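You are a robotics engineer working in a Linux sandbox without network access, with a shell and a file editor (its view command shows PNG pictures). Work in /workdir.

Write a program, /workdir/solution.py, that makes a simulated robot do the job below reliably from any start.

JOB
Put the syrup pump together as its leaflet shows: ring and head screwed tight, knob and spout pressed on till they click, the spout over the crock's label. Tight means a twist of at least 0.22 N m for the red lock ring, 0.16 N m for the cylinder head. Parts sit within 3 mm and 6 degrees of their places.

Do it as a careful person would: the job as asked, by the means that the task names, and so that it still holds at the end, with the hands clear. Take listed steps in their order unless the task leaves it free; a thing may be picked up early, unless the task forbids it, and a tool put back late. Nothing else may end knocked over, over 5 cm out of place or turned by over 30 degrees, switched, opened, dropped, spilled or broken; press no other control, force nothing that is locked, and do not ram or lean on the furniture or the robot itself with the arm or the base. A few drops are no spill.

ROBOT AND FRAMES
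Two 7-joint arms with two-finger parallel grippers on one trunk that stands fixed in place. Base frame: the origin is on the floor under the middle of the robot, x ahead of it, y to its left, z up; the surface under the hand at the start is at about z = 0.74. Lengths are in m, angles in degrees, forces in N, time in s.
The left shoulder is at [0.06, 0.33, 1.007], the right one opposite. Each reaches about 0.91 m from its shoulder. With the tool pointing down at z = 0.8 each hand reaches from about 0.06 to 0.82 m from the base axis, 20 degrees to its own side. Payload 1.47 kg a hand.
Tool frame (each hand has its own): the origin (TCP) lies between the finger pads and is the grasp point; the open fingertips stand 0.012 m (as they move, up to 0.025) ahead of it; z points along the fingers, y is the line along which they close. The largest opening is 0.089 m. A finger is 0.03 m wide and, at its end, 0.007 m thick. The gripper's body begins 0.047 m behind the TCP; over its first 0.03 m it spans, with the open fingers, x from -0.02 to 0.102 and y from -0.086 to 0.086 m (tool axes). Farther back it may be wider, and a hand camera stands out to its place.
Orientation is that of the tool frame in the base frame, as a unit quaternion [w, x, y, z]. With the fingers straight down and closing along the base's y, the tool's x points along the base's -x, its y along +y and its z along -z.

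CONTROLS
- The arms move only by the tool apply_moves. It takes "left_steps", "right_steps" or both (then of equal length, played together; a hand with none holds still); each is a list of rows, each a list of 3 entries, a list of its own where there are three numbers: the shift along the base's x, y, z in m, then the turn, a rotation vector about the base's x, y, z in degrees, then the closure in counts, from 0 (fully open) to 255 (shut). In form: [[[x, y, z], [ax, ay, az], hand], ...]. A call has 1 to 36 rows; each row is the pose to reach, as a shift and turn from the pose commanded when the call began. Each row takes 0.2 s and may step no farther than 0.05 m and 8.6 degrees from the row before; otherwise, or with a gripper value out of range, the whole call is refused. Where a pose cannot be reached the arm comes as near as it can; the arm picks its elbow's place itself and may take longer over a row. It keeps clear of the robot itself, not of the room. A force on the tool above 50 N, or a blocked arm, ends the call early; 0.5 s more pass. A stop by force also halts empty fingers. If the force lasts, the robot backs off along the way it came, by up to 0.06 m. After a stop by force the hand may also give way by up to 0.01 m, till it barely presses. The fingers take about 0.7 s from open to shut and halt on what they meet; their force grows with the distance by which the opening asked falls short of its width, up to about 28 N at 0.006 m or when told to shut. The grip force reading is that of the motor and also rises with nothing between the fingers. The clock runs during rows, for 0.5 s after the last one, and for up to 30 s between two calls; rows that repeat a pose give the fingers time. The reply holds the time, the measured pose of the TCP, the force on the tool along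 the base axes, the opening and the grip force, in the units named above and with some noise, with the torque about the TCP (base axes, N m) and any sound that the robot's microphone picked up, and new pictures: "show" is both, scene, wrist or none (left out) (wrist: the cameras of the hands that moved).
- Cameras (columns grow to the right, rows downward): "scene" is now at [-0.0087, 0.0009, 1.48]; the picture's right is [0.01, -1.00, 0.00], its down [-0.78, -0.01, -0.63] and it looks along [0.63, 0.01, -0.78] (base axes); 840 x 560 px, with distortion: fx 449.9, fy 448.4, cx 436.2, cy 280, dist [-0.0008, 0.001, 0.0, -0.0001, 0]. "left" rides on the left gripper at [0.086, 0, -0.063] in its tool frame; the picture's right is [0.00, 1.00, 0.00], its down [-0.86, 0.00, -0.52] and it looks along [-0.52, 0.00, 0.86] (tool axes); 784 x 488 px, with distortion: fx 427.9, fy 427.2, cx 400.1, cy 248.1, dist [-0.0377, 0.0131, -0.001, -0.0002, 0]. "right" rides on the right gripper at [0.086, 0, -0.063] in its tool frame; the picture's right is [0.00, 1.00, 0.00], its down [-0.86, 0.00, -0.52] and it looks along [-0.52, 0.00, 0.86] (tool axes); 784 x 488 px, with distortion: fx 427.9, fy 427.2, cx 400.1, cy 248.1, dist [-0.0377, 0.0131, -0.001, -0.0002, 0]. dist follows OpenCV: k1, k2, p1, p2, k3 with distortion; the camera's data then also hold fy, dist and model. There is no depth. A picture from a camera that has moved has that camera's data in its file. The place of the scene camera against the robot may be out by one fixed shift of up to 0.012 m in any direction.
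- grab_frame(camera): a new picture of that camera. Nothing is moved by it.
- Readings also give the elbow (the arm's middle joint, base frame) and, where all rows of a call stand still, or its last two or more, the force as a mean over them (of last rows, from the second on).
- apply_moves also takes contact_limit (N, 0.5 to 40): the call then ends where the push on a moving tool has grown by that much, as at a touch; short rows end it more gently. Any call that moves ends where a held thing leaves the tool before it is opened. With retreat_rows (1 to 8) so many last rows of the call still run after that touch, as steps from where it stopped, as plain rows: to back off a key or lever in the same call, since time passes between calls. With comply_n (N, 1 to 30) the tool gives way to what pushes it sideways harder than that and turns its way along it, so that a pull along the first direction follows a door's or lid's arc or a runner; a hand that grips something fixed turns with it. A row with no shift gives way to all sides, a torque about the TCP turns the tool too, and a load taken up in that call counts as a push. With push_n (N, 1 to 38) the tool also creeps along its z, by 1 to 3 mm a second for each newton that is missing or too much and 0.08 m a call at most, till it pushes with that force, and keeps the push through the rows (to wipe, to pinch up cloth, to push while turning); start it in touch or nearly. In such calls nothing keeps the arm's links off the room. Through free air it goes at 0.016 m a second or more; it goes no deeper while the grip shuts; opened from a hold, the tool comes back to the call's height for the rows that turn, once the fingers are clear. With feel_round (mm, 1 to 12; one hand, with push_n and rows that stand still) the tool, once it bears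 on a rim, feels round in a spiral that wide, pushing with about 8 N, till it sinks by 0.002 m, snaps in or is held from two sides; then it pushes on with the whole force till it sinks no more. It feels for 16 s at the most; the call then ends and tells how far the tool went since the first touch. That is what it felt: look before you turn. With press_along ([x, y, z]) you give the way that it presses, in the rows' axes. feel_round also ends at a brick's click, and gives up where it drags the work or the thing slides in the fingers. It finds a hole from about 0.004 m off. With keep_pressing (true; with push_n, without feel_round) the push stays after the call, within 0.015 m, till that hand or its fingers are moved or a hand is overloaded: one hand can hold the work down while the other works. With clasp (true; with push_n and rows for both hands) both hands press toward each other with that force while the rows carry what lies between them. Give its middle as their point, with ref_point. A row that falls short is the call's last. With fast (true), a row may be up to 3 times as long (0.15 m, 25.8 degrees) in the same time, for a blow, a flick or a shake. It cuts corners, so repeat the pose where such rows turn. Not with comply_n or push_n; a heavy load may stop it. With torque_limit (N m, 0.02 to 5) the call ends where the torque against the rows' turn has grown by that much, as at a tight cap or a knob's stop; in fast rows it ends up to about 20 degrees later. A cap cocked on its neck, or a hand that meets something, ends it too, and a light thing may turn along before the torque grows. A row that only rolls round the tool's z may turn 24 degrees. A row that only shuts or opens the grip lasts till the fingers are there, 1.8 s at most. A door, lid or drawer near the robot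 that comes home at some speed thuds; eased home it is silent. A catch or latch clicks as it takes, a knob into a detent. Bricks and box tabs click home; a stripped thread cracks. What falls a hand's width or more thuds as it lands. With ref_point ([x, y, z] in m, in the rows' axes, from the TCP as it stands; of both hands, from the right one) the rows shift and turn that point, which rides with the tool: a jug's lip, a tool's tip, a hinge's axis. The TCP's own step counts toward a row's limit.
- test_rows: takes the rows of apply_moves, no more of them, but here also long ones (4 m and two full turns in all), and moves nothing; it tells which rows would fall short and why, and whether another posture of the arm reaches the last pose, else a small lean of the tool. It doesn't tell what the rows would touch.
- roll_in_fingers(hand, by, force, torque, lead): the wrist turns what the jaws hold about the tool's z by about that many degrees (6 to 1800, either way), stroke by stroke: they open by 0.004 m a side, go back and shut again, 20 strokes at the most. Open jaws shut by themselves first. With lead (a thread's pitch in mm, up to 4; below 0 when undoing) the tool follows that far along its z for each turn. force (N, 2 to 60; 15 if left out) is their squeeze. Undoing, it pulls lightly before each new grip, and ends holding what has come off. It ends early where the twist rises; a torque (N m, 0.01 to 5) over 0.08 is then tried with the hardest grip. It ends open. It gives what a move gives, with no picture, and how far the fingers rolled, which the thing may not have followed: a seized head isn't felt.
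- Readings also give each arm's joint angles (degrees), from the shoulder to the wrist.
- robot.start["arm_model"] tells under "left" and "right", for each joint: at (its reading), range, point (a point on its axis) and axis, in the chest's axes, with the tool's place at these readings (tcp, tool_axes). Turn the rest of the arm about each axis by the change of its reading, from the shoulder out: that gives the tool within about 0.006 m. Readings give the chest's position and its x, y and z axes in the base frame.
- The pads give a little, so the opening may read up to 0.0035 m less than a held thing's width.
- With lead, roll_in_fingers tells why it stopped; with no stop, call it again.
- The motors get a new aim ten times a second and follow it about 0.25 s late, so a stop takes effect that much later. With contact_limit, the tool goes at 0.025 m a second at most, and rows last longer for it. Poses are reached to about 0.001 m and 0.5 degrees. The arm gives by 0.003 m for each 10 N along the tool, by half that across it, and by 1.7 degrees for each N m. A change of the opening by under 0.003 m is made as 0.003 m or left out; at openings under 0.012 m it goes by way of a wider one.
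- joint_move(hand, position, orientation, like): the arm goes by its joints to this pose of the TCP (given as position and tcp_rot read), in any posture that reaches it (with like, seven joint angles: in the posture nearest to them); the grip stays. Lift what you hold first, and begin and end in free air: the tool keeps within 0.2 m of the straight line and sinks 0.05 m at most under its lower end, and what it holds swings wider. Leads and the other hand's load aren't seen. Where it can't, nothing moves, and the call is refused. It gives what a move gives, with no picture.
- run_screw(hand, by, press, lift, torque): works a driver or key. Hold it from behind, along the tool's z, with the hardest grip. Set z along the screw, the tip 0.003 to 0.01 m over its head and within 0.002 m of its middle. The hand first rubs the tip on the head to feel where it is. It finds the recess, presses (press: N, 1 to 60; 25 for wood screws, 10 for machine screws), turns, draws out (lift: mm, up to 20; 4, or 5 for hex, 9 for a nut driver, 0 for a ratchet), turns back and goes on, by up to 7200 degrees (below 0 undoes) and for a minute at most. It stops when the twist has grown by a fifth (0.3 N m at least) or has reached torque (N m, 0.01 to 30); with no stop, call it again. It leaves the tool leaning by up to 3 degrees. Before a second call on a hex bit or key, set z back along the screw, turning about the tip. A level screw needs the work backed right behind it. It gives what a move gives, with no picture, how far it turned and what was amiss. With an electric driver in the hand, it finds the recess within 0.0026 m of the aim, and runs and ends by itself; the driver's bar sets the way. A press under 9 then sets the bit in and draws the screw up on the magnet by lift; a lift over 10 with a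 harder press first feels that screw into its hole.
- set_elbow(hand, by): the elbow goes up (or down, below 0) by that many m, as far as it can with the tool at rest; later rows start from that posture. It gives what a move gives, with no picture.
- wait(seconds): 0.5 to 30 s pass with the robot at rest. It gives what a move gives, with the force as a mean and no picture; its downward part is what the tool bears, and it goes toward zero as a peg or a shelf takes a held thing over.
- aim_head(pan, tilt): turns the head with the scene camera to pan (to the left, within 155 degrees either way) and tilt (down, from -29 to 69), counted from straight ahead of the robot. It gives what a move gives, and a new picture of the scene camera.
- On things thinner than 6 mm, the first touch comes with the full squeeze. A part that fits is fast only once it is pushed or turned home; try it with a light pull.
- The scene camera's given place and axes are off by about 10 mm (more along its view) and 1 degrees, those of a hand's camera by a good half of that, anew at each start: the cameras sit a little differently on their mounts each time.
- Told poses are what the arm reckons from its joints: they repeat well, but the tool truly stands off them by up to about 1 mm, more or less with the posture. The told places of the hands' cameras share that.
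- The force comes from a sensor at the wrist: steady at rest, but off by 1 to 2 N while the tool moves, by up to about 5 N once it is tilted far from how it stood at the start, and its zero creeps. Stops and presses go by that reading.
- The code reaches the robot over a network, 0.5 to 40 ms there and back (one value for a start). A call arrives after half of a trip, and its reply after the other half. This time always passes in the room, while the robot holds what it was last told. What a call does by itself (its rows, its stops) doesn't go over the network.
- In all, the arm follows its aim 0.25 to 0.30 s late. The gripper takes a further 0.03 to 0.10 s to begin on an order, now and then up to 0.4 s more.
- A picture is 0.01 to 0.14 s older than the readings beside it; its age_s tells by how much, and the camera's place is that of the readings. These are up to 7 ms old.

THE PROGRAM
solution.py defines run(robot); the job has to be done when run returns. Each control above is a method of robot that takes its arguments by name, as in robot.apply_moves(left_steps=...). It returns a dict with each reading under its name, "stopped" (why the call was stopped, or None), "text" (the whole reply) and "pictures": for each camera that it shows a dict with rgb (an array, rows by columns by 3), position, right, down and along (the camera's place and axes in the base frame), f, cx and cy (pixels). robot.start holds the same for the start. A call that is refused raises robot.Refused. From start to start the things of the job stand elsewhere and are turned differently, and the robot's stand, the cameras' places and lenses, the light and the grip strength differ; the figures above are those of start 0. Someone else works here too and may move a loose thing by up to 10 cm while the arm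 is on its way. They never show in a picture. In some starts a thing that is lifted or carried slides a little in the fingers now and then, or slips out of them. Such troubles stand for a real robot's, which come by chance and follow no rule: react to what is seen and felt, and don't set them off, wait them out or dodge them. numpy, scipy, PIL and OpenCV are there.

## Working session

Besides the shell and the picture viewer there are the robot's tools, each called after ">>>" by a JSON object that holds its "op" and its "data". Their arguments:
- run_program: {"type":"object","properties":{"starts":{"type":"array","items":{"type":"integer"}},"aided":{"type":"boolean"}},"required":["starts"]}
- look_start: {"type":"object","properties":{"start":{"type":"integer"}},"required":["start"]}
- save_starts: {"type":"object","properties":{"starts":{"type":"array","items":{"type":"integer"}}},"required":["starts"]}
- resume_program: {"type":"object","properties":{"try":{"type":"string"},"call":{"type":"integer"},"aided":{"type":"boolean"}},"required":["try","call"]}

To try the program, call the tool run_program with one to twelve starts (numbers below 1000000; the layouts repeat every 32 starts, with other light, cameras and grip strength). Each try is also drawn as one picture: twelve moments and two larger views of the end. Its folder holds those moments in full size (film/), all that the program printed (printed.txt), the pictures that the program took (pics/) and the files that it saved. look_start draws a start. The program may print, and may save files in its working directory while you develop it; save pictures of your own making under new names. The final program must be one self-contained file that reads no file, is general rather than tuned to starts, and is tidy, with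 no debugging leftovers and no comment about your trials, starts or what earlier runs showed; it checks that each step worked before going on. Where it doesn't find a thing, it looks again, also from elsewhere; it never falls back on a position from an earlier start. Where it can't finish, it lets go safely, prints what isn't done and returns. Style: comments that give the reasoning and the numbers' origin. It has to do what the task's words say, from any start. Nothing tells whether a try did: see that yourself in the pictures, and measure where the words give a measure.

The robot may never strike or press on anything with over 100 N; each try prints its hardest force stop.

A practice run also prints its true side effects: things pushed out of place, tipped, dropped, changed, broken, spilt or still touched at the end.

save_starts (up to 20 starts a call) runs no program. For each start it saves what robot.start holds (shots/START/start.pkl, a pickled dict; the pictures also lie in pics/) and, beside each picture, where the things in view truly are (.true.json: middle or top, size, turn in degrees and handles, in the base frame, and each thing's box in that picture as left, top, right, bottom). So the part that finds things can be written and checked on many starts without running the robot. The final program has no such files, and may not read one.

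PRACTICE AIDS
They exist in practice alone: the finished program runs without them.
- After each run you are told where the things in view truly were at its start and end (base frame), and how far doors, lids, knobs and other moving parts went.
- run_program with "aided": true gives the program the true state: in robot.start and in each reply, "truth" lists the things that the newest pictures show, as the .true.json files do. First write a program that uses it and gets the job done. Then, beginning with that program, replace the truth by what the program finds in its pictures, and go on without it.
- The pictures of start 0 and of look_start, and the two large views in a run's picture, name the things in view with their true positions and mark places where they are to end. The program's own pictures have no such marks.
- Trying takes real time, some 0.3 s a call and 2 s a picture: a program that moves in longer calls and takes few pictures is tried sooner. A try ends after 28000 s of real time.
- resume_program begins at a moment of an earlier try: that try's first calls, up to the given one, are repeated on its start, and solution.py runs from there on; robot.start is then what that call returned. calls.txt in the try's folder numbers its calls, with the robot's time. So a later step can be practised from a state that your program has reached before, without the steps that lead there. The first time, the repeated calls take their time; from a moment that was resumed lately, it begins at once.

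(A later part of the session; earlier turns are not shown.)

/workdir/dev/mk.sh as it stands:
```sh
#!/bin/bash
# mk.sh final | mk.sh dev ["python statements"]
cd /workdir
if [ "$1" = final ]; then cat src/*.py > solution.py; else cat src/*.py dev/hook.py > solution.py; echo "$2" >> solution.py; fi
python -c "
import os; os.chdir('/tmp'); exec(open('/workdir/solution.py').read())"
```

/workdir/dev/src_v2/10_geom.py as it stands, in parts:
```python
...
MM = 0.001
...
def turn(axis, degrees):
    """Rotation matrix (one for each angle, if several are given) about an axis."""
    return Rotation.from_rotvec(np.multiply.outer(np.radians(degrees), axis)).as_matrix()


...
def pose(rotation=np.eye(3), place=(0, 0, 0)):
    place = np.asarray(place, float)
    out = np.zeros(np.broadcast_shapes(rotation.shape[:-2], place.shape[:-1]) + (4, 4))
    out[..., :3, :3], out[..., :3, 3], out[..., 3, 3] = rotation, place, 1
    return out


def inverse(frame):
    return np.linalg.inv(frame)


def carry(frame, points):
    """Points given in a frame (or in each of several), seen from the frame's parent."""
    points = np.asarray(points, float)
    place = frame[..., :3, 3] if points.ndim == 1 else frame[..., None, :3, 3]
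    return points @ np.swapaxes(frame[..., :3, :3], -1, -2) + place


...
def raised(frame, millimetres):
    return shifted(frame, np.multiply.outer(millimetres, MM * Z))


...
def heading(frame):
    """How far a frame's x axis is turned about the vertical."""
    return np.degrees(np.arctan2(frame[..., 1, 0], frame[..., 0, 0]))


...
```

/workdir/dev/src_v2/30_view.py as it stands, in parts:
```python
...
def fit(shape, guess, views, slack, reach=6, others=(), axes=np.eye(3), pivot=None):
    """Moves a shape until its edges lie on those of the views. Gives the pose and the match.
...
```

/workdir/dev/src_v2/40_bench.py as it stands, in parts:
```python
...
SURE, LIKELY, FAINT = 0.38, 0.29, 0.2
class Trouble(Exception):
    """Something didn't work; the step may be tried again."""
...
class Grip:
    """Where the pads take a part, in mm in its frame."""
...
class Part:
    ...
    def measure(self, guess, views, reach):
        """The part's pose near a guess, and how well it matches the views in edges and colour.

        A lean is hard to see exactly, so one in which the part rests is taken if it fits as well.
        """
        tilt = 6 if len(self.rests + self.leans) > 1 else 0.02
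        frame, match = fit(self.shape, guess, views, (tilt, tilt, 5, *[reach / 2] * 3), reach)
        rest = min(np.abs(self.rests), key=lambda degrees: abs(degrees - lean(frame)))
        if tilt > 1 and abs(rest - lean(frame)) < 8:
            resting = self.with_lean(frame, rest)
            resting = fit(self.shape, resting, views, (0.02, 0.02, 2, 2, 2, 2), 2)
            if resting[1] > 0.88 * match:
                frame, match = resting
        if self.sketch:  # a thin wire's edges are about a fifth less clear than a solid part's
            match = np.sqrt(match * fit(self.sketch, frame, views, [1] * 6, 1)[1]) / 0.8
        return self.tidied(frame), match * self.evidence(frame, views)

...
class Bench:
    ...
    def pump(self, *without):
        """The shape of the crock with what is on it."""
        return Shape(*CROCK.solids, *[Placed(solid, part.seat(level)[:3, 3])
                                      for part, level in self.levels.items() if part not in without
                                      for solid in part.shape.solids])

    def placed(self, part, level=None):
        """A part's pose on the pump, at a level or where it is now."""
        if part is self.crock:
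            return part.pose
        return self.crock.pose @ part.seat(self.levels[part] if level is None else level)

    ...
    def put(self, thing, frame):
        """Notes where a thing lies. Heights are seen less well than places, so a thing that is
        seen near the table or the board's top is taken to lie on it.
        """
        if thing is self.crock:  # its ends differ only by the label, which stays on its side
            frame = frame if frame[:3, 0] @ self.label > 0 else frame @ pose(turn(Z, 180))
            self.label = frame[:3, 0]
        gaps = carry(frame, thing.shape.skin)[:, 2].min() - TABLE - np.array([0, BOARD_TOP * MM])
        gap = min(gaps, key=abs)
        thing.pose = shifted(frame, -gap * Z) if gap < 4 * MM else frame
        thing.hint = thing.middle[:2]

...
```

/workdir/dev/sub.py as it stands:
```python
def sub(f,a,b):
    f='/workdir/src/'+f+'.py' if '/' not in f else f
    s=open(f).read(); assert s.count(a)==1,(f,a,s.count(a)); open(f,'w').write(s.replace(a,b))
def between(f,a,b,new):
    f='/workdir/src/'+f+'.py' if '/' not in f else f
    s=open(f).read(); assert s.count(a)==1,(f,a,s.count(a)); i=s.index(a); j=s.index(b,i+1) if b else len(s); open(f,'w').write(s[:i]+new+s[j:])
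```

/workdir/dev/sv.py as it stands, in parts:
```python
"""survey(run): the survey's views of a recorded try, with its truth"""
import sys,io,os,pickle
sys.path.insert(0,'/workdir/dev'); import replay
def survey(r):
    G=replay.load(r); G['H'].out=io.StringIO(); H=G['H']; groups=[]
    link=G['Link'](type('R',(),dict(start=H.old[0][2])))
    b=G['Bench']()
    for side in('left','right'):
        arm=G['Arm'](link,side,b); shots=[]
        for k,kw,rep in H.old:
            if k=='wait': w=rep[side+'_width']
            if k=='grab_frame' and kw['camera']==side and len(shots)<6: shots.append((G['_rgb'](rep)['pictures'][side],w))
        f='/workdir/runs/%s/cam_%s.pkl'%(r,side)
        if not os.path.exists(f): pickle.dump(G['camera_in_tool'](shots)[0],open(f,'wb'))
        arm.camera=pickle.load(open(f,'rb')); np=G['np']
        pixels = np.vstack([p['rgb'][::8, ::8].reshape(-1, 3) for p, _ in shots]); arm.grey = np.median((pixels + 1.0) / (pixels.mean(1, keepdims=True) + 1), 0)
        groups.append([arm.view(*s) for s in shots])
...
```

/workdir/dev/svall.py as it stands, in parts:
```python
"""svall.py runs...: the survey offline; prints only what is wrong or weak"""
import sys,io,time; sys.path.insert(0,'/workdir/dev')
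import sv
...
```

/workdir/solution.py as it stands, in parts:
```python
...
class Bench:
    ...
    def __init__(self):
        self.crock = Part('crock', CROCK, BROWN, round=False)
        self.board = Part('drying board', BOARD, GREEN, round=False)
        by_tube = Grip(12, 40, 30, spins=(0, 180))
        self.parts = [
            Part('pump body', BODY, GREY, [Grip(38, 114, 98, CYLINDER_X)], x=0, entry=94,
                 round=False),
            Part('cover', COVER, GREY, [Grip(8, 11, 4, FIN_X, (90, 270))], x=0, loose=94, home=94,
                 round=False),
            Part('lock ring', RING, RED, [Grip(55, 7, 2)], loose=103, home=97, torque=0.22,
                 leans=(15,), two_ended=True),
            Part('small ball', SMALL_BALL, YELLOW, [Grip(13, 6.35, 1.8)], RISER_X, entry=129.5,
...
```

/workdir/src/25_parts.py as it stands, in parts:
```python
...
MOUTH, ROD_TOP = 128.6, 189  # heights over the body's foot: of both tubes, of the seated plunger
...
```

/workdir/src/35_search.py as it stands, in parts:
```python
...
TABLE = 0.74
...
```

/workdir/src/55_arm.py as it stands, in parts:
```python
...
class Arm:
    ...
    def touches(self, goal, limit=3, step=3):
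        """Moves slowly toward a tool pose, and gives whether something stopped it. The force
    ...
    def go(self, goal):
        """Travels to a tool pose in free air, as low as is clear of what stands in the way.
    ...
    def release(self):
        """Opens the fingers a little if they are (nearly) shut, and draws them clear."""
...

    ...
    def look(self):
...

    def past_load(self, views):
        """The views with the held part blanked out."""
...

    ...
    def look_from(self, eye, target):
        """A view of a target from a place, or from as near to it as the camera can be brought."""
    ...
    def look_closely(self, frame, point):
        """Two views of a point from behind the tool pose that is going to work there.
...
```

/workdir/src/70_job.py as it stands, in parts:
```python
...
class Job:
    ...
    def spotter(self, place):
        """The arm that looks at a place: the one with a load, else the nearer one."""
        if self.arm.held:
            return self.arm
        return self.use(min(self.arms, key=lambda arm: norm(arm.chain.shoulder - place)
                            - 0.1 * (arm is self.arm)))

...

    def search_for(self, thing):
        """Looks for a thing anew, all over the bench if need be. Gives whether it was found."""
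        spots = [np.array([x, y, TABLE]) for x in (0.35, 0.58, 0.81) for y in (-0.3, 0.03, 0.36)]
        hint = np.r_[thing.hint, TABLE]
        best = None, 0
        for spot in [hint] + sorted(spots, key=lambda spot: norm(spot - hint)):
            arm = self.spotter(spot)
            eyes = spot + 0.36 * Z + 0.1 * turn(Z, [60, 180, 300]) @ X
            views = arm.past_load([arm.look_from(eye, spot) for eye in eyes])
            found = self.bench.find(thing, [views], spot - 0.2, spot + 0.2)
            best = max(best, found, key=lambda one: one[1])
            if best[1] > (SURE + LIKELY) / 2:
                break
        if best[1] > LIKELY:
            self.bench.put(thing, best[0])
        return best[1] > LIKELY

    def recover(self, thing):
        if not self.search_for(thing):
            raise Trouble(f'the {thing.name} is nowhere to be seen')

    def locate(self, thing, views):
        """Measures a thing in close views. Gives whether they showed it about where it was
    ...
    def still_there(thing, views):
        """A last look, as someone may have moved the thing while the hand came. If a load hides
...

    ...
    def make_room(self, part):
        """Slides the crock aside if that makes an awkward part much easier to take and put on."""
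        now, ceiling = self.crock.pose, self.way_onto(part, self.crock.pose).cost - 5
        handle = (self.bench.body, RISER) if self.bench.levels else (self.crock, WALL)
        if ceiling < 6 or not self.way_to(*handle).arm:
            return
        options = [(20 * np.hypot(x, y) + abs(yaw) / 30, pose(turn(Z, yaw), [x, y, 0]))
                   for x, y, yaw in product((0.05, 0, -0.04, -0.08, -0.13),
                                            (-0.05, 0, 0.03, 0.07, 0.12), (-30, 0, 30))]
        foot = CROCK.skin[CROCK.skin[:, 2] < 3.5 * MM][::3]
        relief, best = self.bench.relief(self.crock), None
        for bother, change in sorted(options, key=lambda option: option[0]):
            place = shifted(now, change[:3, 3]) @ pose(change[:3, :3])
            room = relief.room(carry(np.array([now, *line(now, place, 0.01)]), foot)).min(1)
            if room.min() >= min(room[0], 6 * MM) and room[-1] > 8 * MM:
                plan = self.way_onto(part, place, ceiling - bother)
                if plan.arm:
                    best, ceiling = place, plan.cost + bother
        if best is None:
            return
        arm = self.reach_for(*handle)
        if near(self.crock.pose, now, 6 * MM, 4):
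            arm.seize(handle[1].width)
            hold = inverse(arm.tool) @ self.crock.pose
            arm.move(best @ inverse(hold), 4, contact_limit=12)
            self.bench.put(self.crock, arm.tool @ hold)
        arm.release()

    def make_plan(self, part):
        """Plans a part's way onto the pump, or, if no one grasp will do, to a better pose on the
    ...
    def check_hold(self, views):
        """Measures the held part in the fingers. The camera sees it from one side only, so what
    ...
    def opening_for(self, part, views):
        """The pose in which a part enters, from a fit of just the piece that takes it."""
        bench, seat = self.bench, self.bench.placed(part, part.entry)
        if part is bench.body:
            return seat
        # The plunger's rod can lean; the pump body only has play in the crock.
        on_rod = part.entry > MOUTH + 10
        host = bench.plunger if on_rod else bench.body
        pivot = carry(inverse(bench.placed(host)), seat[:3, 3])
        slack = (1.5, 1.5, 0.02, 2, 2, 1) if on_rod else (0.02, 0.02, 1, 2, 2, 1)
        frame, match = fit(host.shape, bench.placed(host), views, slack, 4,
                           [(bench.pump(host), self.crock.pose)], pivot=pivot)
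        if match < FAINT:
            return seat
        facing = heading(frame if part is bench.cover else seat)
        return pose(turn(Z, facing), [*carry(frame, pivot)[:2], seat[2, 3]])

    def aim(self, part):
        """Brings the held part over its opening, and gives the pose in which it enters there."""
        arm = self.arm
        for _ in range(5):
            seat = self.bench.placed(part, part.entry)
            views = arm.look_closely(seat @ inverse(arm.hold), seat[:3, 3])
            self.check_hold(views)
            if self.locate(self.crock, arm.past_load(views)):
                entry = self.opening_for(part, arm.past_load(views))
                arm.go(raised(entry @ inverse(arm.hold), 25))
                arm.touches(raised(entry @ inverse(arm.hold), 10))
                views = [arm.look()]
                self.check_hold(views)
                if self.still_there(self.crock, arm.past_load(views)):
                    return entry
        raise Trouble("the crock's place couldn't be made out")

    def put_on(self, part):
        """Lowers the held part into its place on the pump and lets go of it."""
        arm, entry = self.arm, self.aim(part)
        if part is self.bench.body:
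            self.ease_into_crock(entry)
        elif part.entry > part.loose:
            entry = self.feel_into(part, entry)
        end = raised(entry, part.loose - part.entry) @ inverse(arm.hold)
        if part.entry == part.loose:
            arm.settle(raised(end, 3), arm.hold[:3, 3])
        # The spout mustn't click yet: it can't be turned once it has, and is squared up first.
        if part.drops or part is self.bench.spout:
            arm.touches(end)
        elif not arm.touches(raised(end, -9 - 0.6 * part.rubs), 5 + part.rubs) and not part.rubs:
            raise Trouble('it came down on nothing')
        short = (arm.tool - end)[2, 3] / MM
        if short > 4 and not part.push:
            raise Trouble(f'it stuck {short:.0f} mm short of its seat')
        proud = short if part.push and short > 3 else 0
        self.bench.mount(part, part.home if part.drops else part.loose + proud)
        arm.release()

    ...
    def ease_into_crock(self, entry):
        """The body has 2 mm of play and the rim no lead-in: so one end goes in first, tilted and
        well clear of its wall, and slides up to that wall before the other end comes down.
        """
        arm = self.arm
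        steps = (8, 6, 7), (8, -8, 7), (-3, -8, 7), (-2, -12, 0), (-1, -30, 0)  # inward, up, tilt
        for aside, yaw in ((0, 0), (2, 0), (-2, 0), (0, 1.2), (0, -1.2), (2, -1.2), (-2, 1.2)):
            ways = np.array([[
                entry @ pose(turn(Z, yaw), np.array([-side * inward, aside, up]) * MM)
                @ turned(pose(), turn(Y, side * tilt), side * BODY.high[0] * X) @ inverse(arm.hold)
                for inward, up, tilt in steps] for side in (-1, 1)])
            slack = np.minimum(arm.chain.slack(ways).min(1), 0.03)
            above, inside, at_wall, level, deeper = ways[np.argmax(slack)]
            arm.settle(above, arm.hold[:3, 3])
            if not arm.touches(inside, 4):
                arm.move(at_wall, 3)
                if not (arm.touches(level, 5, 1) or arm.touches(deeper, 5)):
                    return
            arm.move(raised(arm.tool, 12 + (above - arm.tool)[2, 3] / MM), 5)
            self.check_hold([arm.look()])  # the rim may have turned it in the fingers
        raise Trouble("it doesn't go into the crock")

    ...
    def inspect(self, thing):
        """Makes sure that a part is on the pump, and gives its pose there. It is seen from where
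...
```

```bash
cd /workdir && export OMP_NUM_THREADS=1 OPENBLAS_NUM_THREADS=1; cat > /tmp/e.py <<'E'
import sys; sys.path.insert(0,'/workdir/dev')
from sub import *
sub('40_bench',"""        frame, match = fit(self.shape, guess, views, (tilt, tilt, 5, *[reach / 2] * 3), reach)
""","""        rise = reach / 2 if self.grips else 0.2  # what is never lifted stands on the table
        slack = tilt, tilt, 5, reach / 2, reach / 2, rise
        frame, match = fit(self.shape, guess, views, slack, reach)
""")
sub('40_bench',"""            frame = frame if frame[:3, 0] @ self.label > 0 else frame @ pose(turn(Z, 180))
""","""            facing = heading(frame) + 180 * (frame[:3, 0] @ self.label < 0)
            frame = pose(turn(Z, facing), [*frame[:2, 3], TABLE])
""")
sub('70_job','''        """The arm that looks at a place: the one with a load, else the nearer one."""
        if self.arm.held:
            return self.arm
''','''        """The arm that looks at a place: the nearer one."""
''')
sub('70_job','''    def search_for(self, thing):
        """Looks for a thing anew, all over the bench if need be. Gives whether it was found."""
''','''    def search_for(self, thing, least=LIKELY):
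        """Looks for a thing anew, all over the bench if need be. Gives whether it was found, with
        some least match.
        """
''')
sub('70_job',"views = arm.past_load([arm.look_from(eye, spot) for eye in eyes])","views = [arm.look_from(eye, spot) for eye in eyes]")
sub('70_job',"""        if best[1] > LIKELY:
            self.bench.put(thing, best[0])
        return best[1] > LIKELY

    def recover(self, thing):
        if not self.search_for(thing):
            raise Trouble(f'the {thing.name} is nowhere to be seen')
""","""        if best[1] > least:
            self.bench.put(thing, best[0])
        return best[1] > least

    def recover(self, thing):
        \"\"\"Finds a lost thing. A load would block the view, so that has to be put back first.\"\"\"
        if self.arm.held or not self.search_for(thing, FAINT):
            raise Trouble(f"the {thing.name} isn't to be seen")
""")
between('70_job',"        if part is bench.body:\n            return seat","    def put_on",'''        # The plunger's rod can lean; the pump body only has play in the crock.
        host, slack = bench.plunger, (1.5, 1.5, 0.02, 2, 2, 1)
        if part is bench.body:
            host, slack = self.crock, (0.02, 0.02, 2, 2, 2, 0.2)
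        elif part.entry < MOUTH + 10:
            host, slack = bench.body, (0.02, 0.02, 1, 2, 2, 1)
        pivot = carry(inverse(bench.placed(host)), seat[:3, 3])
        frame, match = fit(host.shape, bench.placed(host), views, slack, 4,
                           [(bench.pump(host), self.crock.pose)], pivot=pivot)
        if match < FAINT:
            return seat
        facing = heading(seat if part.x else frame)
        return pose(turn(Z, facing), [*carry(frame, pivot)[:2], seat[2, 3]])

    def aim(self, part):
        """Brings the held part over its opening, and gives the pose in which it enters there."""
        arm = self.arm
        for _ in range(3):
            seat = self.bench.placed(part, part.entry)
            views = arm.look_closely(seat @ inverse(arm.hold), seat[:3, 3])
            self.check_hold(views)
            if self.locate(self.crock, arm.past_load(views)):
                tool = self.bench.placed(part, part.entry) @ inverse(arm.hold)
                arm.go(raised(tool, 25))
                arm.touches(raised(tool, 10))
                last = [arm.look()]
                self.check_hold(last)
                if self.still_there(self.crock, arm.past_load(last)):
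                    return self.opening_for(part, arm.past_load(views + last))
        raise Trouble("the crock's place couldn't be made out")

''')
sub('70_job',"            self.ease_into_crock(entry)\n","            entry = self.ease_into_crock(entry)\n")
sub('70_job',"((0, 0), (2, 0), (-2, 0), (0, 1.2), (0, -1.2), (2, -1.2), (-2, 1.2))","((0, 0), (0, 0), (1.5, 0), (-1.5, 0), (0, 1), (0, -1))")
sub('70_job',"""arm.touches(deeper, 5)):
                    return
""","""arm.touches(deeper, 5)):
                    return entry @ pose(turn(Z, yaw), aside * MM * Y)
""")
sub('70_job',"""            self.check_hold([arm.look()])  # the rim may have turned it in the fingers
""","""            entry = self.aim(arm.held)  # the touch may have shifted both the crock and the body
""")
sub('70_job',"""            self.bench.put(self.crock, arm.tool @ hold)
        arm.release()
""","""            self.bench.put(self.crock, arm.tool @ hold)
        arm.release()
        self.inspect(handle[0])  # it may have turned in the fingers
""")
sub('40_bench',"by_tube = Grip(12, 40, 30, spins=(0, 180))","by_tube = Grip(12, 40, 30, 8, (0, 180))  # the pads lie on both legs of the spout's bend")
E
python /tmp/e.py; awk 'length>100' src/*.py; cd runs; ls -d 0*_start* | sed 's/_start.*//' | uniq -c | tr '\n' ' '; python ../dev/svall.py 030_start[34]* > /tmp/a.txt 2>&1 & python ../dev/svall.py 030_start60 029_* 028_start{11,20} 027_start{0,13} > /tmp/b.txt 2>&1 & sleep 570
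```

```text
      1 002       1 004       2 005       8 006       1 007       2 008       1 009       1 010       1 011       1 012       1 013       1 014       1 015       1 016       1 017       1 018       1 019       1 020       2 021       4 022       4 023       1 024       1 025       1 026       3 027       7 028       5 029      12 030 
```

```bash
sleep 240; cat /tmp/a.txt /tmp/b.txt
```

```text
030_start33 73s plunger 0.53
030_start34 71s plunger 0.59
030_start36 70s drying board 0.39; plunger 0.52
030_start37 70s plunger 0.55
030_start38 69s plunger 0.59
030_start39 71s drying board 0.38; spring 0.38; plunger 0.53
030_start40 68s drying board 0.39; small ball 0.39; plunger 0.23 ERR685
030_start41 74s drying board 0.38; spring 0.16 ERR125; plunger 0.50
030_start42 67s drying board 0.38; small ball 0.38; plunger 0.49
030_start46 63s plunger 0.39
030_start47 70s plunger 0.54
030_start60 72s plunger 0.38 ERR6
029_start12 69s large ball 0.33; plunger 0.49
029_start18 70s plunger 0.55; collar 0.67 ERR363
029_start23 69s plunger 0.64
029_start28 68s plunger 0.51
029_start30 73s plunger 0.54; knob 0.38
028_start11 68s plunger 0.50
028_start20 69s plunger 0.42
027_start0 67s drying board 0.40; plunger 0.60
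027_start13 69s plunger 0.53
```

```bash
cd /workdir && dev/mk.sh dev && echo built; df -h /workdir | tail -1
```

```text
built
/dev/vda        252G  5.7G   76G   8% /
```

>>> {"op": "run_program", "data": {"starts": [73,78,79,80,81,85,86,88,89,90,91,93], "aided": true}}

```text
start 73: the program ran to its end; ended at 1378 s after 824 calls; force stops 0; side effects: none; picture: runs/031_start73/film.png
truly, at the start (base frame, m): syrup crock middle [0.57, 0.073, 0.79], turned -84.0 degrees; pump body middle [0.602, 0.207, 0.804], turned -89.0 degrees; crock cover middle [0.66, 0.352, 0.748], turned -92.0 degrees; large valve ball middle [0.682, -0.098, 0.757], turned -150.0 degrees; small valve ball middle [0.718, -0.122, 0.754], turned -36.0 degrees; pump spring middle [0.71, 0.099, 0.775], turned -177.0 degrees; plunger middle [0.61, -0.119, 0.795], turned -107.0 degrees; portion collar middle [0.432, -0.213, 0.746], turned -39.0 degrees; portion collar middle [0.442, -0.006, 0.746], turned -160.0 degrees; red lock ring middle [0.423, 0.191, 0.746], turned 9.0 degrees; cylinder head middle [0.411, 0.108, 0.748], turned 5.0 degrees; pump knob middle [0.505, -0.16, 0.761], turned 38.0 degrees; pump spout middle [0.592, -0.191, 0.775], turned -92.0 degrees; drying board middle [0.617, -0.127, 0.754], turned -92.0 degrees; crumb pan middle [0.45, -0.4, 0.749], turned -90.0 degrees
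truly, at the end (base frame, m): syrup crock middle [0.572, 0.073, 0.79], turned -84.0 degrees; pump body middle [0.573, 0.072, 0.81], turned -86.0 degrees; crock cover middle [0.573, 0.072, 0.848], turned -85.0 degrees; small valve ball middle [0.523, 0.068, 0.859], turned 48.0 degrees; plunger middle [0.613, 0.076, 0.887], turned -115.0 degrees; portion collar middle [0.613, 0.076, 0.886], turned 98.0 degrees; portion collar middle [0.613, 0.076, 0.898], turned 152.0 degrees; red lock ring middle [0.613, 0.075, 0.849], turned -28.0 degrees; cylinder head middle [0.613, 0.075, 0.872], turned -76.0 degrees; pump knob middle [0.613, 0.076, 0.937], turned 58.0 degrees; pump spout middle [0.491, 0.066, 0.885], turned -85.0 degrees; brass thumb nut middle [0.43, -0.542, 0.748], turned -90.0 degrees; brass thumb nut middle [0.43, -0.604, 0.748], turned -90.0 degrees; crumb pan middle [0.45, -0.4, 0.749], turned -90.0 degrees; green nozzle cap middle [0.43, -0.666, 0.75], turned -90.0 degrees; batter nozzle middle [0.43, -0.735, 0.769], turned -90.0 degrees
cylinder head: it stuck 6 mm short of its seat
The pump is together.

start 78: the program ran to its end; ended at 1464 s after 770 calls; force stops 0; side effects: none; picture: runs/031_start78/film.png
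truly, at the start (base frame, m): syrup crock middle [0.526, 0.05, 0.79], turned -95.0 degrees; pump body middle [0.504, 0.183, 0.804], turned -98.0 degrees; crock cover middle [0.612, 0.335, 0.748], turned -88.0 degrees; large valve ball middle [0.404, 0.01, 0.749], turned -26.0 degrees; small valve ball middle [0.658, 0.114, 0.746], turned -95.0 degrees; pump spring middle [0.536, -0.121, 0.783], turned -132.0 degrees; plunger middle [0.587, -0.286, 0.78], turned 40.0 degrees; portion collar middle [0.703, -0.229, 0.746], turned 179.0 degrees; portion collar middle [0.334, 0.025, 0.746], turned -62.0 degrees; red lock ring middle [0.472, 0.382, 0.746], turned 10.0 degrees; cylinder head middle [0.373, 0.214, 0.748], turned 1.0 degrees; pump knob middle [0.363, -0.174, 0.757], turned -78.0 degrees; pump spout middle [0.491, -0.195, 0.775], turned -90.0 degrees; drying board middle [0.515, -0.13, 0.754], turned -90.0 degrees; black roller middle [0.575, -0.305, 0.765], turned -90.0 degrees; red roller middle [0.575, -0.367, 0.765], turned -90.0 degrees
truly, at the end (base frame, m): syrup crock middle [0.526, 0.05, 0.79], turned -95.0 degrees; pump body middle [0.527, 0.052, 0.81], turned -96.0 degrees; crock cover middle [0.528, 0.051, 0.848], turned -95.0 degrees; large valve ball middle [0.567, 0.048, 0.771], turned 57.0 degrees; small valve ball middle [0.477, 0.057, 0.859], turned 79.0 degrees; pump spring middle [0.567, 0.048, 0.805], turned 94.0 degrees; plunger middle [0.566, 0.048, 0.888], turned -110.0 degrees; portion collar middle [0.565, 0.048, 0.898], turned -104.0 degrees; portion collar middle [0.566, 0.048, 0.886], turned -17.0 degrees; red lock ring middle [0.567, 0.048, 0.849], turned 39.0 degrees; cylinder head middle [0.567, 0.048, 0.872], turned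 -68.0 degrees; pump knob middle [0.32, -0.178, 0.754], turned -81.0 degrees; pump spout middle [0.491, -0.195, 0.775], turned -90.0 degrees; brass thumb nut middle [0.38, -0.542, 0.748], turned -90.0 degrees; brass thumb nut middle [0.38, -0.604, 0.748], turned -90.0 degrees; crumb pan middle [0.4, -0.4, 0.749], turned -90.0 degrees
knob: it slipped out of the fingers
knob: no hand can get at it
knob: no hand can get at it
knob: no hand can get at it
knob: no hand can get at it
knob: no hand can get at it
knob: no hand can get at it
Not done: knob, spout

start 79: the program ran to its end; ended at 1191 s after 750 calls; force stops 0; side effects: none; picture: runs/031_start79/film.png
truly, at the start (base frame, m): syrup crock middle [0.664, 0.099, 0.79], turned -97.0 degrees; pump body middle [0.69, 0.236, 0.804], turned 76.0 degrees; crock cover middle [0.644, 0.402, 0.748], turned -109.0 degrees; large valve ball middle [0.472, 0.2, 0.749], turned 71.0 degrees; small valve ball middle [0.5, -0.199, 0.746], turned -95.0 degrees; pump spring middle [0.536, 0.107, 0.775], turned 33.0 degrees; plunger middle [0.516, -0.096, 0.796], turned 23.0 degrees; portion collar middle [0.748, -0.066, 0.754], turned -41.0 degrees; portion collar middle [0.445, -0.039, 0.746], turned -74.0 degrees; red lock ring middle [0.488, 0.368, 0.746], turned -70.0 degrees; cylinder head middle [0.547, 0.23, 0.748], turned -54.0 degrees; pump knob middle [0.625, -0.086, 0.761], turned 69.0 degrees; pump spout middle [0.591, -0.145, 0.775], turned -90.0 degrees; drying board middle [0.615, -0.08, 0.754], turned -90.0 degrees; crumb pan middle [0.5, -0.35, 0.749], turned -90.0 degrees
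truly, at the end (base frame, m): syrup crock middle [0.663, 0.098, 0.79], turned -97.0 degrees; pump body middle [0.664, 0.098, 0.81], turned -98.0 degrees; crock cover middle [0.665, 0.098, 0.848], turned -98.0 degrees; plunger middle [0.704, 0.093, 0.887], turned 60.0 degrees; portion collar middle [0.704, 0.093, 0.898], turned -64.0 degrees; portion collar middle [0.704, 0.093, 0.886], turned 63.0 degrees; red lock ring middle [0.704, 0.093, 0.849], turned -86.0 degrees; cylinder head middle [0.704, 0.093, 0.872], turned -160.0 degrees; pump knob middle [0.704, 0.093, 0.937], turned 126.0 degrees; pump spout middle [0.583, 0.11, 0.885], turned -98.0 degrees; brass thumb nut middle [0.48, -0.492, 0.748], turned -90.0 degrees; brass thumb nut middle [0.48, -0.554, 0.748], turned -90.0 degrees; green nozzle cap middle [0.48, -0.616, 0.75], turned -90.0 degrees; batter nozzle middle [0.48, -0.685, 0.769], turned -90.0 degrees; crumb pan middle [0.5, -0.35, 0.749], turned -90.0 degrees; nozzle holder middle [0.48, -0.685, 0.753], turned -90.0 degrees
The pump is together.

start 80: the program ran to its end; ended at 1201 s after 728 calls; force stops 0; side effects: none; picture: runs/031_start80/film.png
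truly, at the start (base frame, m): syrup crock middle [0.517, -0.048, 0.79], turned -78.0 degrees; pump body middle [0.543, 0.091, 0.804], turned -83.0 degrees; crock cover middle [0.531, 0.253, 0.748], turned -91.0 degrees; large valve ball middle [0.345, -0.076, 0.749], turned 14.0 degrees; small valve ball middle [0.691, -0.28, 0.746], turned -104.0 degrees; pump spring middle [0.587, -0.225, 0.783], turned 5.0 degrees; plunger middle [0.4, -0.314, 0.795], turned -156.0 degrees; portion collar middle [0.349, -0.182, 0.746], turned 10.0 degrees; portion collar middle [0.641, -0.245, 0.754], turned 168.0 degrees; red lock ring middle [0.371, 0.288, 0.746], turned -134.0 degrees; cylinder head middle [0.364, 0.026, 0.748], turned 126.0 degrees; pump knob middle [0.567, -0.151, 0.761], turned 1.0 degrees; pump spout middle [0.661, -0.342, 0.752], turned -46.0 degrees; drying board middle [0.515, -0.23, 0.754], turned -90.0 degrees; black roller middle [0.575, -0.405, 0.765], turned -90.0 degrees; red roller middle [0.575, -0.467, 0.765], turned -90.0 degrees
truly, at the end (base frame, m): syrup crock middle [0.519, -0.047, 0.79], turned -78.0 degrees; pump body middle [0.519, -0.047, 0.81], turned -80.0 degrees; crock cover middle [0.518, -0.048, 0.848], turned -80.0 degrees; large valve ball middle [0.558, -0.04, 0.771], turned -118.0 degrees; plunger middle [0.558, -0.04, 0.887], turned 107.0 degrees; portion collar middle [0.558, -0.04, 0.886], turned 141.0 degrees; portion collar middle [0.558, -0.04, 0.898], turned 76.0 degrees; red lock ring middle [0.558, -0.04, 0.849], turned -81.0 degrees; cylinder head middle [0.558, -0.04, 0.872], turned -39.0 degrees; pump knob middle [0.558, -0.04, 0.937], turned -34.0 degrees; pump spout middle [0.438, -0.063, 0.885],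 turned -79.0 degrees; black thumb nut middle [0.515, 0.612, 0.822], turned -90.0 degrees; crumb pan middle [0.4, -0.5, 0.749], turned -90.0 degrees; brass thumb nut middle [0.38, -0.642, 0.748], turned -90.0 degrees; brass thumb nut middle [0.38, -0.704, 0.748], turned -90.0 degrees; waffle baker lid middle [0.529, 0.72, 0.84], turned -90.0 degrees
The pump is together.

start 81: the program ran to its end; ended at 1716 s after 932 calls; force stops 0; side effects: none; picture: runs/031_start81/film.png
truly, at the start (base frame, m): syrup crock middle [0.497, 0.113, 0.79], turned -88.0 degrees; pump body middle [0.605, 0.244, 0.804], turned -96.0 degrees; crock cover middle [0.612, 0.413, 0.748], turned -77.0 degrees; large valve ball middle [0.376, 0.14, 0.749], turned 1.0 degrees; small valve ball middle [0.416, -0.006, 0.746], turned -76.0 degrees; pump spring middle [0.636, 0.121, 0.775], turned -61.0 degrees; plunger middle [0.671, -0.16, 0.795], turned -74.0 degrees; portion collar middle [0.695, 0.076, 0.746], turned 93.0 degrees; portion collar middle [0.621, -0.109, 0.754], turned -2.0 degrees; red lock ring middle [0.423, 0.241, 0.746], turned 67.0 degrees; cylinder head middle [0.455, 0.346, 0.748], turned 170.0 degrees; pump knob middle [0.404, -0.083, 0.753], turned -138.0 degrees; pump spout middle [0.49, -0.216, 0.758], turned -53.0 degrees; crumb pan middle [0.45, -0.35, 0.749], turned -90.0 degrees; black roller middle [0.625, -0.255, 0.765], turned -90.0 degrees; drying board middle [0.602, -0.098, 0.754], turned -84.0 degrees
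truly, at the end (base frame, m): syrup crock middle [0.5, 0.113, 0.79], turned -88.0 degrees; pump body middle [0.498, 0.115, 0.81], turned -89.0 degrees; crock cover middle [0.498, 0.114, 0.848], turned -88.0 degrees; small valve ball middle [0.447, 0.115, 0.859], turned 136.0 degrees; plunger middle [0.538, 0.116, 0.887], turned 73.0 degrees; portion collar middle [0.538, 0.116, 0.886], turned 107.0 degrees; portion collar middle [0.538, 0.116, 0.898], turned -68.0 degrees; red lock ring middle [0.538, 0.116, 0.849], turned 83.0 degrees; cylinder head middle [0.538, 0.116, 0.872], turned -2.0 degrees; pump knob middle [0.538, 0.116, 0.937], turned -60.0 degrees; pump spout middle [0.49, -0.216, 0.758], turned -53.0 degrees; brass thumb nut middle [0.43, -0.492, 0.748], turned -90.0 degrees; brass thumb nut middle [0.43, -0.554, 0.748], turned -90.0 degrees; green nozzle cap middle [0.43, -0.616, 0.75], turned -90.0 degrees; batter nozzle middle [0.43, -0.685, 0.769], turned -90.0 degrees; crumb pan middle [0.45, -0.35, 0.749], turned -90.0 degrees
spout: no hand can get at it
spout: no hand can get at it
spout: no hand can get at it
spout: no hand can get at it
spout: no hand can get at it
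spout: no hand can get at it
spout: no hand can get at it
Not done: spout

start 85: the program ran to its end; ended at 1310 s after 823 calls; force stops 0; side effects: none; picture: runs/031_start85/film.png
truly, at the start (base frame, m): syrup crock middle [0.56, 0.094, 0.79], turned -93.0 degrees; pump body middle [0.608, 0.252, 0.804], turned -84.0 degrees; crock cover middle [0.568, 0.419, 0.748], turned 97.0 degrees; large valve ball middle [0.496, -0.004, 0.757], turned 131.0 degrees; small valve ball middle [0.487, -0.058, 0.754], turned -12.0 degrees; pump spring middle [0.403, -0.176, 0.783], turned 75.0 degrees; plunger middle [0.348, 0.058, 0.787], turned 72.0 degrees; portion collar middle [0.696, -0.154, 0.746], turned 86.0 degrees; portion collar middle [0.581, -0.095, 0.754], turned -85.0 degrees; red lock ring middle [0.355, 0.258, 0.746], turned 166.0 degrees; cylinder head middle [0.411, 0.122, 0.748], turned 164.0 degrees; pump knob middle [0.692, 0.147, 0.753], turned 180.0 degrees; pump spout middle [0.491, -0.145, 0.775], turned -90.0 degrees; drying board middle [0.515, -0.08, 0.754], turned -90.0 degrees; black roller middle [0.575, -0.255, 0.765], turned -90.0 degrees; red roller middle [0.575, -0.317, 0.765], turned -90.0 degrees
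truly, at the end (base frame, m): syrup crock middle [0.563, 0.094, 0.79], turned -93.0 degrees; pump body middle [0.562, 0.095, 0.81], turned -93.0 degrees; crock cover middle [0.562, 0.095, 0.848], turned -93.0 degrees; plunger middle [0.602, 0.093, 0.887], turned 37.0 degrees; portion collar middle [0.602, 0.093, 0.898], turned 152.0 degrees; portion collar middle [0.602, 0.093, 0.886], turned -19.0 degrees; red lock ring middle [0.602, 0.093, 0.849], turned -165.0 degrees; cylinder head middle [0.602, 0.093, 0.872], turned -170.0 degrees; pump knob middle [0.602, 0.093, 0.937], turned 154.0 degrees; pump spout middle [0.48, 0.102, 0.885], turned -96.0 degrees; brass thumb nut middle [0.38, -0.492, 0.748], turned -90.0 degrees; brass thumb nut middle [0.38, -0.554, 0.748], turned -90.0 degrees; green nozzle cap middle [0.38, -0.616, 0.75], turned -90.0 degrees; batter nozzle middle [0.38, -0.685, 0.769], turned -90.0 degrees; crumb pan middle [0.4, -0.35, 0.749], turned -90.0 degrees; nozzle holder middle [0.38, -0.685, 0.753], turned -90.0 degrees
cover: it slipped out of the fingers
knob: it slipped out of the fingers
The pump is together.

start 86: the program ran to its end; ended at 1287 s after 805 calls; force stops 0; side effects: none; picture: runs/031_start86/film.png
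truly, at the start (base frame, m): syrup crock middle [0.631, 0.092, 0.79], turned -91.0 degrees; pump body middle [0.725, 0.228, 0.804], turned 84.0 degrees; crock cover middle [0.678, 0.422, 0.748], turned -100.0 degrees; large valve ball middle [0.739, -0.084, 0.757], turned -103.0 degrees; small valve ball middle [0.87, -0.117, 0.746], turned 123.0 degrees; pump spring middle [0.791, 0.132, 0.775], turned -121.0 degrees; plunger middle [0.498, -0.091, 0.787], turned 151.0 degrees; portion collar middle [0.603, 0.25, 0.746], turned -141.0 degrees; portion collar middle [0.606, -0.085, 0.754], turned 24.0 degrees; red lock ring middle [0.514, 0.447, 0.746], turned -166.0 degrees; cylinder head middle [0.498, 0.162, 0.748], turned 161.0 degrees; pump knob middle [0.627, -0.158, 0.761], turned -92.0 degrees; pump spout middle [0.482, 0.053, 0.752], turned 33.0 degrees
truly, at the end (base frame, m): syrup crock middle [0.635, 0.205, 0.79], turned -96.0 degrees; pump body middle [0.636, 0.207, 0.81], turned -96.0 degrees; crock cover middle [0.636, 0.206, 0.848], turned -96.0 degrees; plunger middle [0.675, 0.203, 0.887], turned -70.0 degrees; portion collar middle [0.675, 0.203, 0.898], turned -108.0 degrees; portion collar middle [0.675, 0.203, 0.886], turned 13.0 degrees; red lock ring middle [0.675, 0.202, 0.849], turned 68.0 degrees; cylinder head middle [0.675, 0.202, 0.872], turned 122.0 degrees; pump knob middle [0.675, 0.203, 0.937], turned -111.0 degrees; pump spout middle [0.554, 0.215, 0.885], turned -96.0 degrees; brass thumb nut middle [0.53, -0.492, 0.748], turned -90.0 degrees; brass thumb nut middle [0.53, -0.554, 0.748], turned -90.0 degrees; green nozzle cap middle [0.53, -0.616, 0.75], turned -90.0 degrees; batter nozzle middle [0.53, -0.685, 0.769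], turned -90.0 degrees; nozzle holder middle [0.53, -0.685, 0.753], turned -90.0 degrees; crumb pan middle [0.55, -0.35, 0.749], turned -90.0 degrees
cover: it slipped out of the fingers
The pump is together.

start 88: the program ran to its end; ended at 1302 s after 754 calls; force stops 0; side effects: none; picture: runs/031_start88/film.png
truly, at the start (base frame, m): syrup crock middle [0.57, 0.16, 0.79], turned -90.0 degrees; pump body middle [0.579, 0.291, 0.804], turned -93.0 degrees; crock cover middle [0.655, 0.456, 0.748], turned 72.0 degrees; large valve ball middle [0.416, 0.138, 0.749], turned 139.0 degrees; small valve ball middle [0.429, 0.272, 0.746], turned 46.0 degrees; pump spring middle [0.43, 0.202, 0.775], turned 164.0 degrees; plunger middle [0.674, -0.136, 0.795], turned -159.0 degrees; portion collar middle [0.423, 0.319, 0.746], turned 90.0 degrees; portion collar middle [0.392, 0.034, 0.746], turned 22.0 degrees; red lock ring middle [0.739, 0.268, 0.746], turned 177.0 degrees; cylinder head middle [0.399, 0.399, 0.748], turned -111.0 degrees; pump knob middle [0.552, -0.079, 0.761], turned 2.0 degrees; pump spout middle [0.721, 0.054, 0.752], turned 44.0 degrees; drying board middle [0.563, -0.04, 0.754], turned -92.0 degrees; black roller middle [0.625, -0.205, 0.765], turned -90.0 degrees; crumb pan middle [0.45, -0.3, 0.749], turned -90.0 degrees
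truly, at the end (base frame, m): syrup crock middle [0.572, 0.16, 0.79], turned -90.0 degrees; pump body middle [0.573, 0.16, 0.81], turned -92.0 degrees; crock cover middle [0.572, 0.16, 0.848], turned -91.0 degrees; plunger middle [0.613, 0.158, 0.887], turned -53.0 degrees; portion collar middle [0.613, 0.158, 0.898], turned -167.0 degrees; portion collar middle [0.613, 0.158, 0.886], turned 105.0 degrees; red lock ring middle [0.613, 0.158, 0.849], turned -79.0 degrees; cylinder head middle [0.613, 0.158, 0.872], turned 75.0 degrees; pump knob middle [0.613, 0.158, 0.937], turned 60.0 degrees; pump spout middle [0.49, 0.162, 0.885], turned -92.0 degrees; brass thumb nut middle [0.43, -0.504, 0.748], turned -90.0 degrees; green nozzle cap middle [0.43, -0.566, 0.75], turned -90.0 degrees; brass thumb nut middle [0.43, -0.442, 0.748], turned -90.0 degrees; batter nozzle middle [0.43, -0.635, 0.769], turned -90.0 degrees; nozzle holder middle [0.43, -0.635, 0.753], turned -90.0 degrees; blue spacer middle [0.415, -0.725, 0.756], turned -90.0 degrees
The pump is together.

start 89: the program ran to its end; ended at 1315 s after 752 calls; force stops 0; side effects: none; picture: runs/031_start89/film.png
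truly, at the start (base frame, m): syrup crock middle [0.622, 0.059, 0.79], turned -100.0 degrees; pump body middle [0.644, 0.2, 0.804], turned -91.0 degrees; crock cover middle [0.714, 0.352, 0.748], turned -107.0 degrees; large valve ball middle [0.728, -0.247, 0.749], turned 21.0 degrees; pump spring middle [0.74, -0.089, 0.783], turned 56.0 degrees; plunger middle [0.664, -0.075, 0.795], turned 80.0 degrees; portion collar middle [0.526, -0.109, 0.754], turned -14.0 degrees; portion collar middle [0.892, -0.117, 0.746], turned 95.0 degrees; red lock ring middle [0.479, 0.138, 0.746], turned 105.0 degrees; cylinder head middle [0.464, 0.264, 0.748], turned 158.0 degrees; pump knob middle [0.486, 0.023, 0.753], turned -121.0 degrees; pump spout middle [0.591, -0.195, 0.775], turned -90.0 degrees; drying board middle [0.615, -0.13, 0.754], turned -90.0 degrees; crumb pan middle [0.5, -0.4, 0.749], turned -90.0 degrees; black roller middle [0.675, -0.305, 0.765], turned -90.0 degrees; red roller middle [0.675, -0.367, 0.765], turned -90.0 degrees
truly, at the end (base frame, m): syrup crock middle [0.623, 0.058, 0.79], turned -100.0 degrees; pump body middle [0.624, 0.059, 0.81], turned -100.0 degrees; crock cover middle [0.625, 0.059, 0.848], turned -100.0 degrees; small valve ball middle [0.575, 0.07, 0.859], turned -7.0 degrees; plunger middle [0.663, 0.052, 0.887], turned 87.0 degrees; portion collar middle [0.664, 0.052, 0.886], turned 111.0 degrees; portion collar middle [0.664, 0.052, 0.898], turned 110.0 degrees; red lock ring middle [0.663, 0.052, 0.849], turned 179.0 degrees; cylinder head middle [0.663, 0.052, 0.872], turned -170.0 degrees; pump knob middle [0.663, 0.052, 0.937], turned -134.0 degrees; pump spout middle [0.543, 0.073, 0.885], turned -98.0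 degrees; brass thumb nut middle [0.48, -0.542, 0.748], turned -90.0 degrees; brass thumb nut middle [0.48, -0.604, 0.748], turned -90.0 degrees; crumb pan middle [0.5, -0.4, 0.749], turned -90.0 degrees; green nozzle cap middle [0.48, -0.666, 0.75], turned -90.0 degrees; batter nozzle middle [0.48, -0.735, 0.769], turned -90.0 degrees
The pump is together.

start 90: the program ran to its end; ended at 1375 s after 811 calls; force stops 0; side effects: none; picture: runs/031_start90/film.png
truly, at the start (base frame, m): syrup crock middle [0.61, 0.05, 0.79], turned -98.0 degrees; pump body middle [0.685, 0.192, 0.804], turned 77.0 degrees; crock cover middle [0.542, 0.327, 0.748], turned -87.0 degrees; large valve ball middle [0.492, -0.009, 0.749], turned -16.0 degrees; small valve ball middle [0.723, -0.046, 0.754], turned -148.0 degrees; pump spring middle [0.445, -0.144, 0.775], turned -162.0 degrees; plunger middle [0.708, -0.216, 0.795], turned 32.0 degrees; portion collar middle [0.65, -0.194, 0.754], turned -60.0 degrees; portion collar middle [0.702, -0.143, 0.754], turned -42.0 degrees; red lock ring middle [0.511, 0.174, 0.746], turned 176.0 degrees; cylinder head middle [0.469, 0.08, 0.748], turned -107.0 degrees; pump knob middle [0.526, -0.268, 0.753], turned -1.0 degrees; pump spout middle [0.428, -0.035, 0.752], turned -4.0 degrees; drying board middle [0.615, -0.13, 0.754], turned -90.0 degrees; crumb pan middle [0.5, -0.4, 0.749], turned -90.0 degrees; black roller middle [0.675, -0.305, 0.765], turned -90.0 degrees
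truly, at the end (base frame, m): syrup crock middle [0.608, 0.05, 0.79], turned -98.0 degrees; pump body middle [0.606, 0.049, 0.81], turned -98.0 degrees; crock cover middle [0.605, 0.048, 0.848], turned -98.0 degrees; plunger middle [0.645, 0.043, 0.887], turned 27.0 degrees; portion collar middle [0.645, 0.043, 0.886], turned -31.0 degrees; portion collar middle [0.645, 0.043, 0.898], turned -114.0 degrees; red lock ring middle [0.645, 0.043, 0.849], turned -152.0 degrees; cylinder head middle [0.645, 0.043, 0.872], turned -83.0 degrees; pump knob middle [0.645, 0.043, 0.937], turned 123.0 degrees; pump spout middle [0.524, 0.06, 0.885], turned -98.0 degrees; brass thumb nut middle [0.48, -0.542, 0.748], turned -90.0 degrees; brass thumb nut middle [0.48, -0.604, 0.748], turned -90.0 degrees; crumb pan middle [0.5, -0.4, 0.749], turned -90.0 degrees; green nozzle cap middle [0.48, -0.666, 0.75], turned -90.0 degrees; nozzle holder middle [0.48, -0.735, 0.753], turned -90.0 degrees
spout: it didn't click
The pump is together.

start 91: the program ran to its end; ended at 1521 s after 887 calls; force stops 0; side effects: none; picture: runs/031_start91/film.png
truly, at the start (base frame, m): syrup crock middle [0.694, -0.036, 0.79], turned -98.0 degrees; pump body middle [0.63, 0.095, 0.804], turned -93.0 degrees; crock cover middle [0.693, 0.225, 0.748], turned -93.0 degrees; large valve ball middle [0.561, -0.097, 0.749], turned 162.0 degrees; small valve ball middle [0.489, -0.066, 0.746], turned -169.0 degrees; pump spring middle [0.64, -0.368, 0.774], turned -88.0 degrees; plunger middle [0.634, -0.17, 0.795], turned -124.0 degrees; portion collar middle [0.546, -0.021, 0.746], turned 142.0 degrees; portion collar middle [0.431, -0.127, 0.746], turned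 -112.0 degrees; red lock ring middle [0.482, 0.113, 0.746], turned 135.0 degrees; cylinder head middle [0.509, 0.278, 0.748], turned 64.0 degrees; pump knob middle [0.613, -0.239, 0.761], turned 115.0 degrees; pump spout middle [0.591, -0.295, 0.775], turned -90.0 degrees; drying board middle [0.615, -0.23, 0.754], turned -90.0 degrees
truly, at the end (base frame, m): syrup crock middle [0.673, 0.02, 0.79], turned -106.0 degrees; pump body middle [0.674, 0.02, 0.81], turned -105.0 degrees; crock cover middle [0.674, 0.02, 0.848], turned -104.0 degrees; large valve ball middle [0.713, 0.01, 0.771], turned -113.0 degrees; small valve ball middle [0.626, 0.032, 0.859], turned -8.0 degrees; plunger middle [0.712, 0.009, 0.887], turned 147.0 degrees; portion collar middle [0.713, 0.01, 0.886], turned 148.0 degrees; portion collar middle [0.713, 0.01, 0.898], turned -19.0 degrees; red lock ring middle [0.713, 0.01, 0.849], turned -132.0 degrees; cylinder head middle [0.713, 0.01, 0.872], turned 29.0 degrees; pump knob middle [0.712, 0.009, 0.937], turned -136.0 degrees; pump spout middle [0.595, 0.042, 0.885], turned -105.0 degrees; crumb pan middle [0.5, -0.5, 0.749], turned -90.0 degrees; brass thumb nut middle [0.48, -0.642, 0.748], turned -90.0 degrees; black thumb nut middle [0.615, 0.612, 0.822], turned -90.0 degrees; brass thumb nut middle [0.48, -0.704, 0.748], turned -90.0 degrees
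The pump is together.

start 93: the program ran to its end; ended at 1262 s after 779 calls; force stops 0; side effects: none; picture: runs/031_start93/film.png
truly, at the start (base frame, m): syrup crock middle [0.668, 0.002, 0.79], turned -86.0 degrees; pump body middle [0.563, 0.132, 0.804], turned -95.0 degrees; crock cover middle [0.636, 0.281, 0.748], turned -104.0 degrees; large valve ball middle [0.513, 0.013, 0.749], turned -97.0 degrees; small valve ball middle [0.698, -0.115, 0.754], turned 125.0 degrees; pump spring middle [0.69, -0.212, 0.783], turned 0.0 degrees; plunger middle [0.482, -0.32, 0.787], turned 21.0 degrees; portion collar middle [0.451, 0.148, 0.746], turned -7.0 degrees; portion collar middle [0.51, -0.076, 0.752], turned -76.0 degrees; red lock ring middle [0.423, -0.019, 0.746], turned 126.0 degrees; cylinder head middle [0.453, 0.292, 0.748], turned -29.0 degrees; pump knob middle [0.713, -0.292, 0.757], turned -98.0 degrees; pump spout middle [0.376, -0.131, 0.752], turned 17.0 degrees; drying board middle [0.565, -0.18, 0.754], turned -90.0 degrees; black roller middle [0.625, -0.355, 0.765], turned -90.0 degrees; crumb pan middle [0.45, -0.45, 0.749], turned -90.0 degrees
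truly, at the end (base frame, m): syrup crock middle [0.668, 0.002, 0.79], turned -87.0 degrees; pump body middle [0.668, 0.002, 0.81], turned -88.0 degrees; crock cover middle [0.668, 0.002, 0.848], turned -88.0 degrees; large valve ball middle [0.708, 0.004, 0.771], turned -95.0 degrees; small valve ball middle [0.618, 0.001, 0.859], turned 27.0 degrees; plunger middle [0.708, 0.003, 0.887], turned 2.0 degrees; portion collar middle [0.708, 0.004, 0.898], turned -118.0 degrees; portion collar middle [0.708, 0.004, 0.886], turned -91.0 degrees; red lock ring middle [0.708, 0.004, 0.849], turned 135.0 degrees; cylinder head middle [0.708, 0.004, 0.872], turned 32.0 degrees; pump knob middle [0.708, 0.003, 0.937], turned -13.0 degrees; pump spout middle [0.586, -0.001, 0.885], turned -87.0 degrees; brass thumb nut middle [0.43, -0.592, 0.748], turned -90.0 degrees; crumb pan middle [0.45, -0.45, 0.749], turned -90.0 degrees; brass thumb nut middle [0.43, -0.654, 0.748], turned -90.0 degrees; black thumb nut middle [0.565, 0.662, 0.822], turned -90.0 degrees
The pump is together.
```

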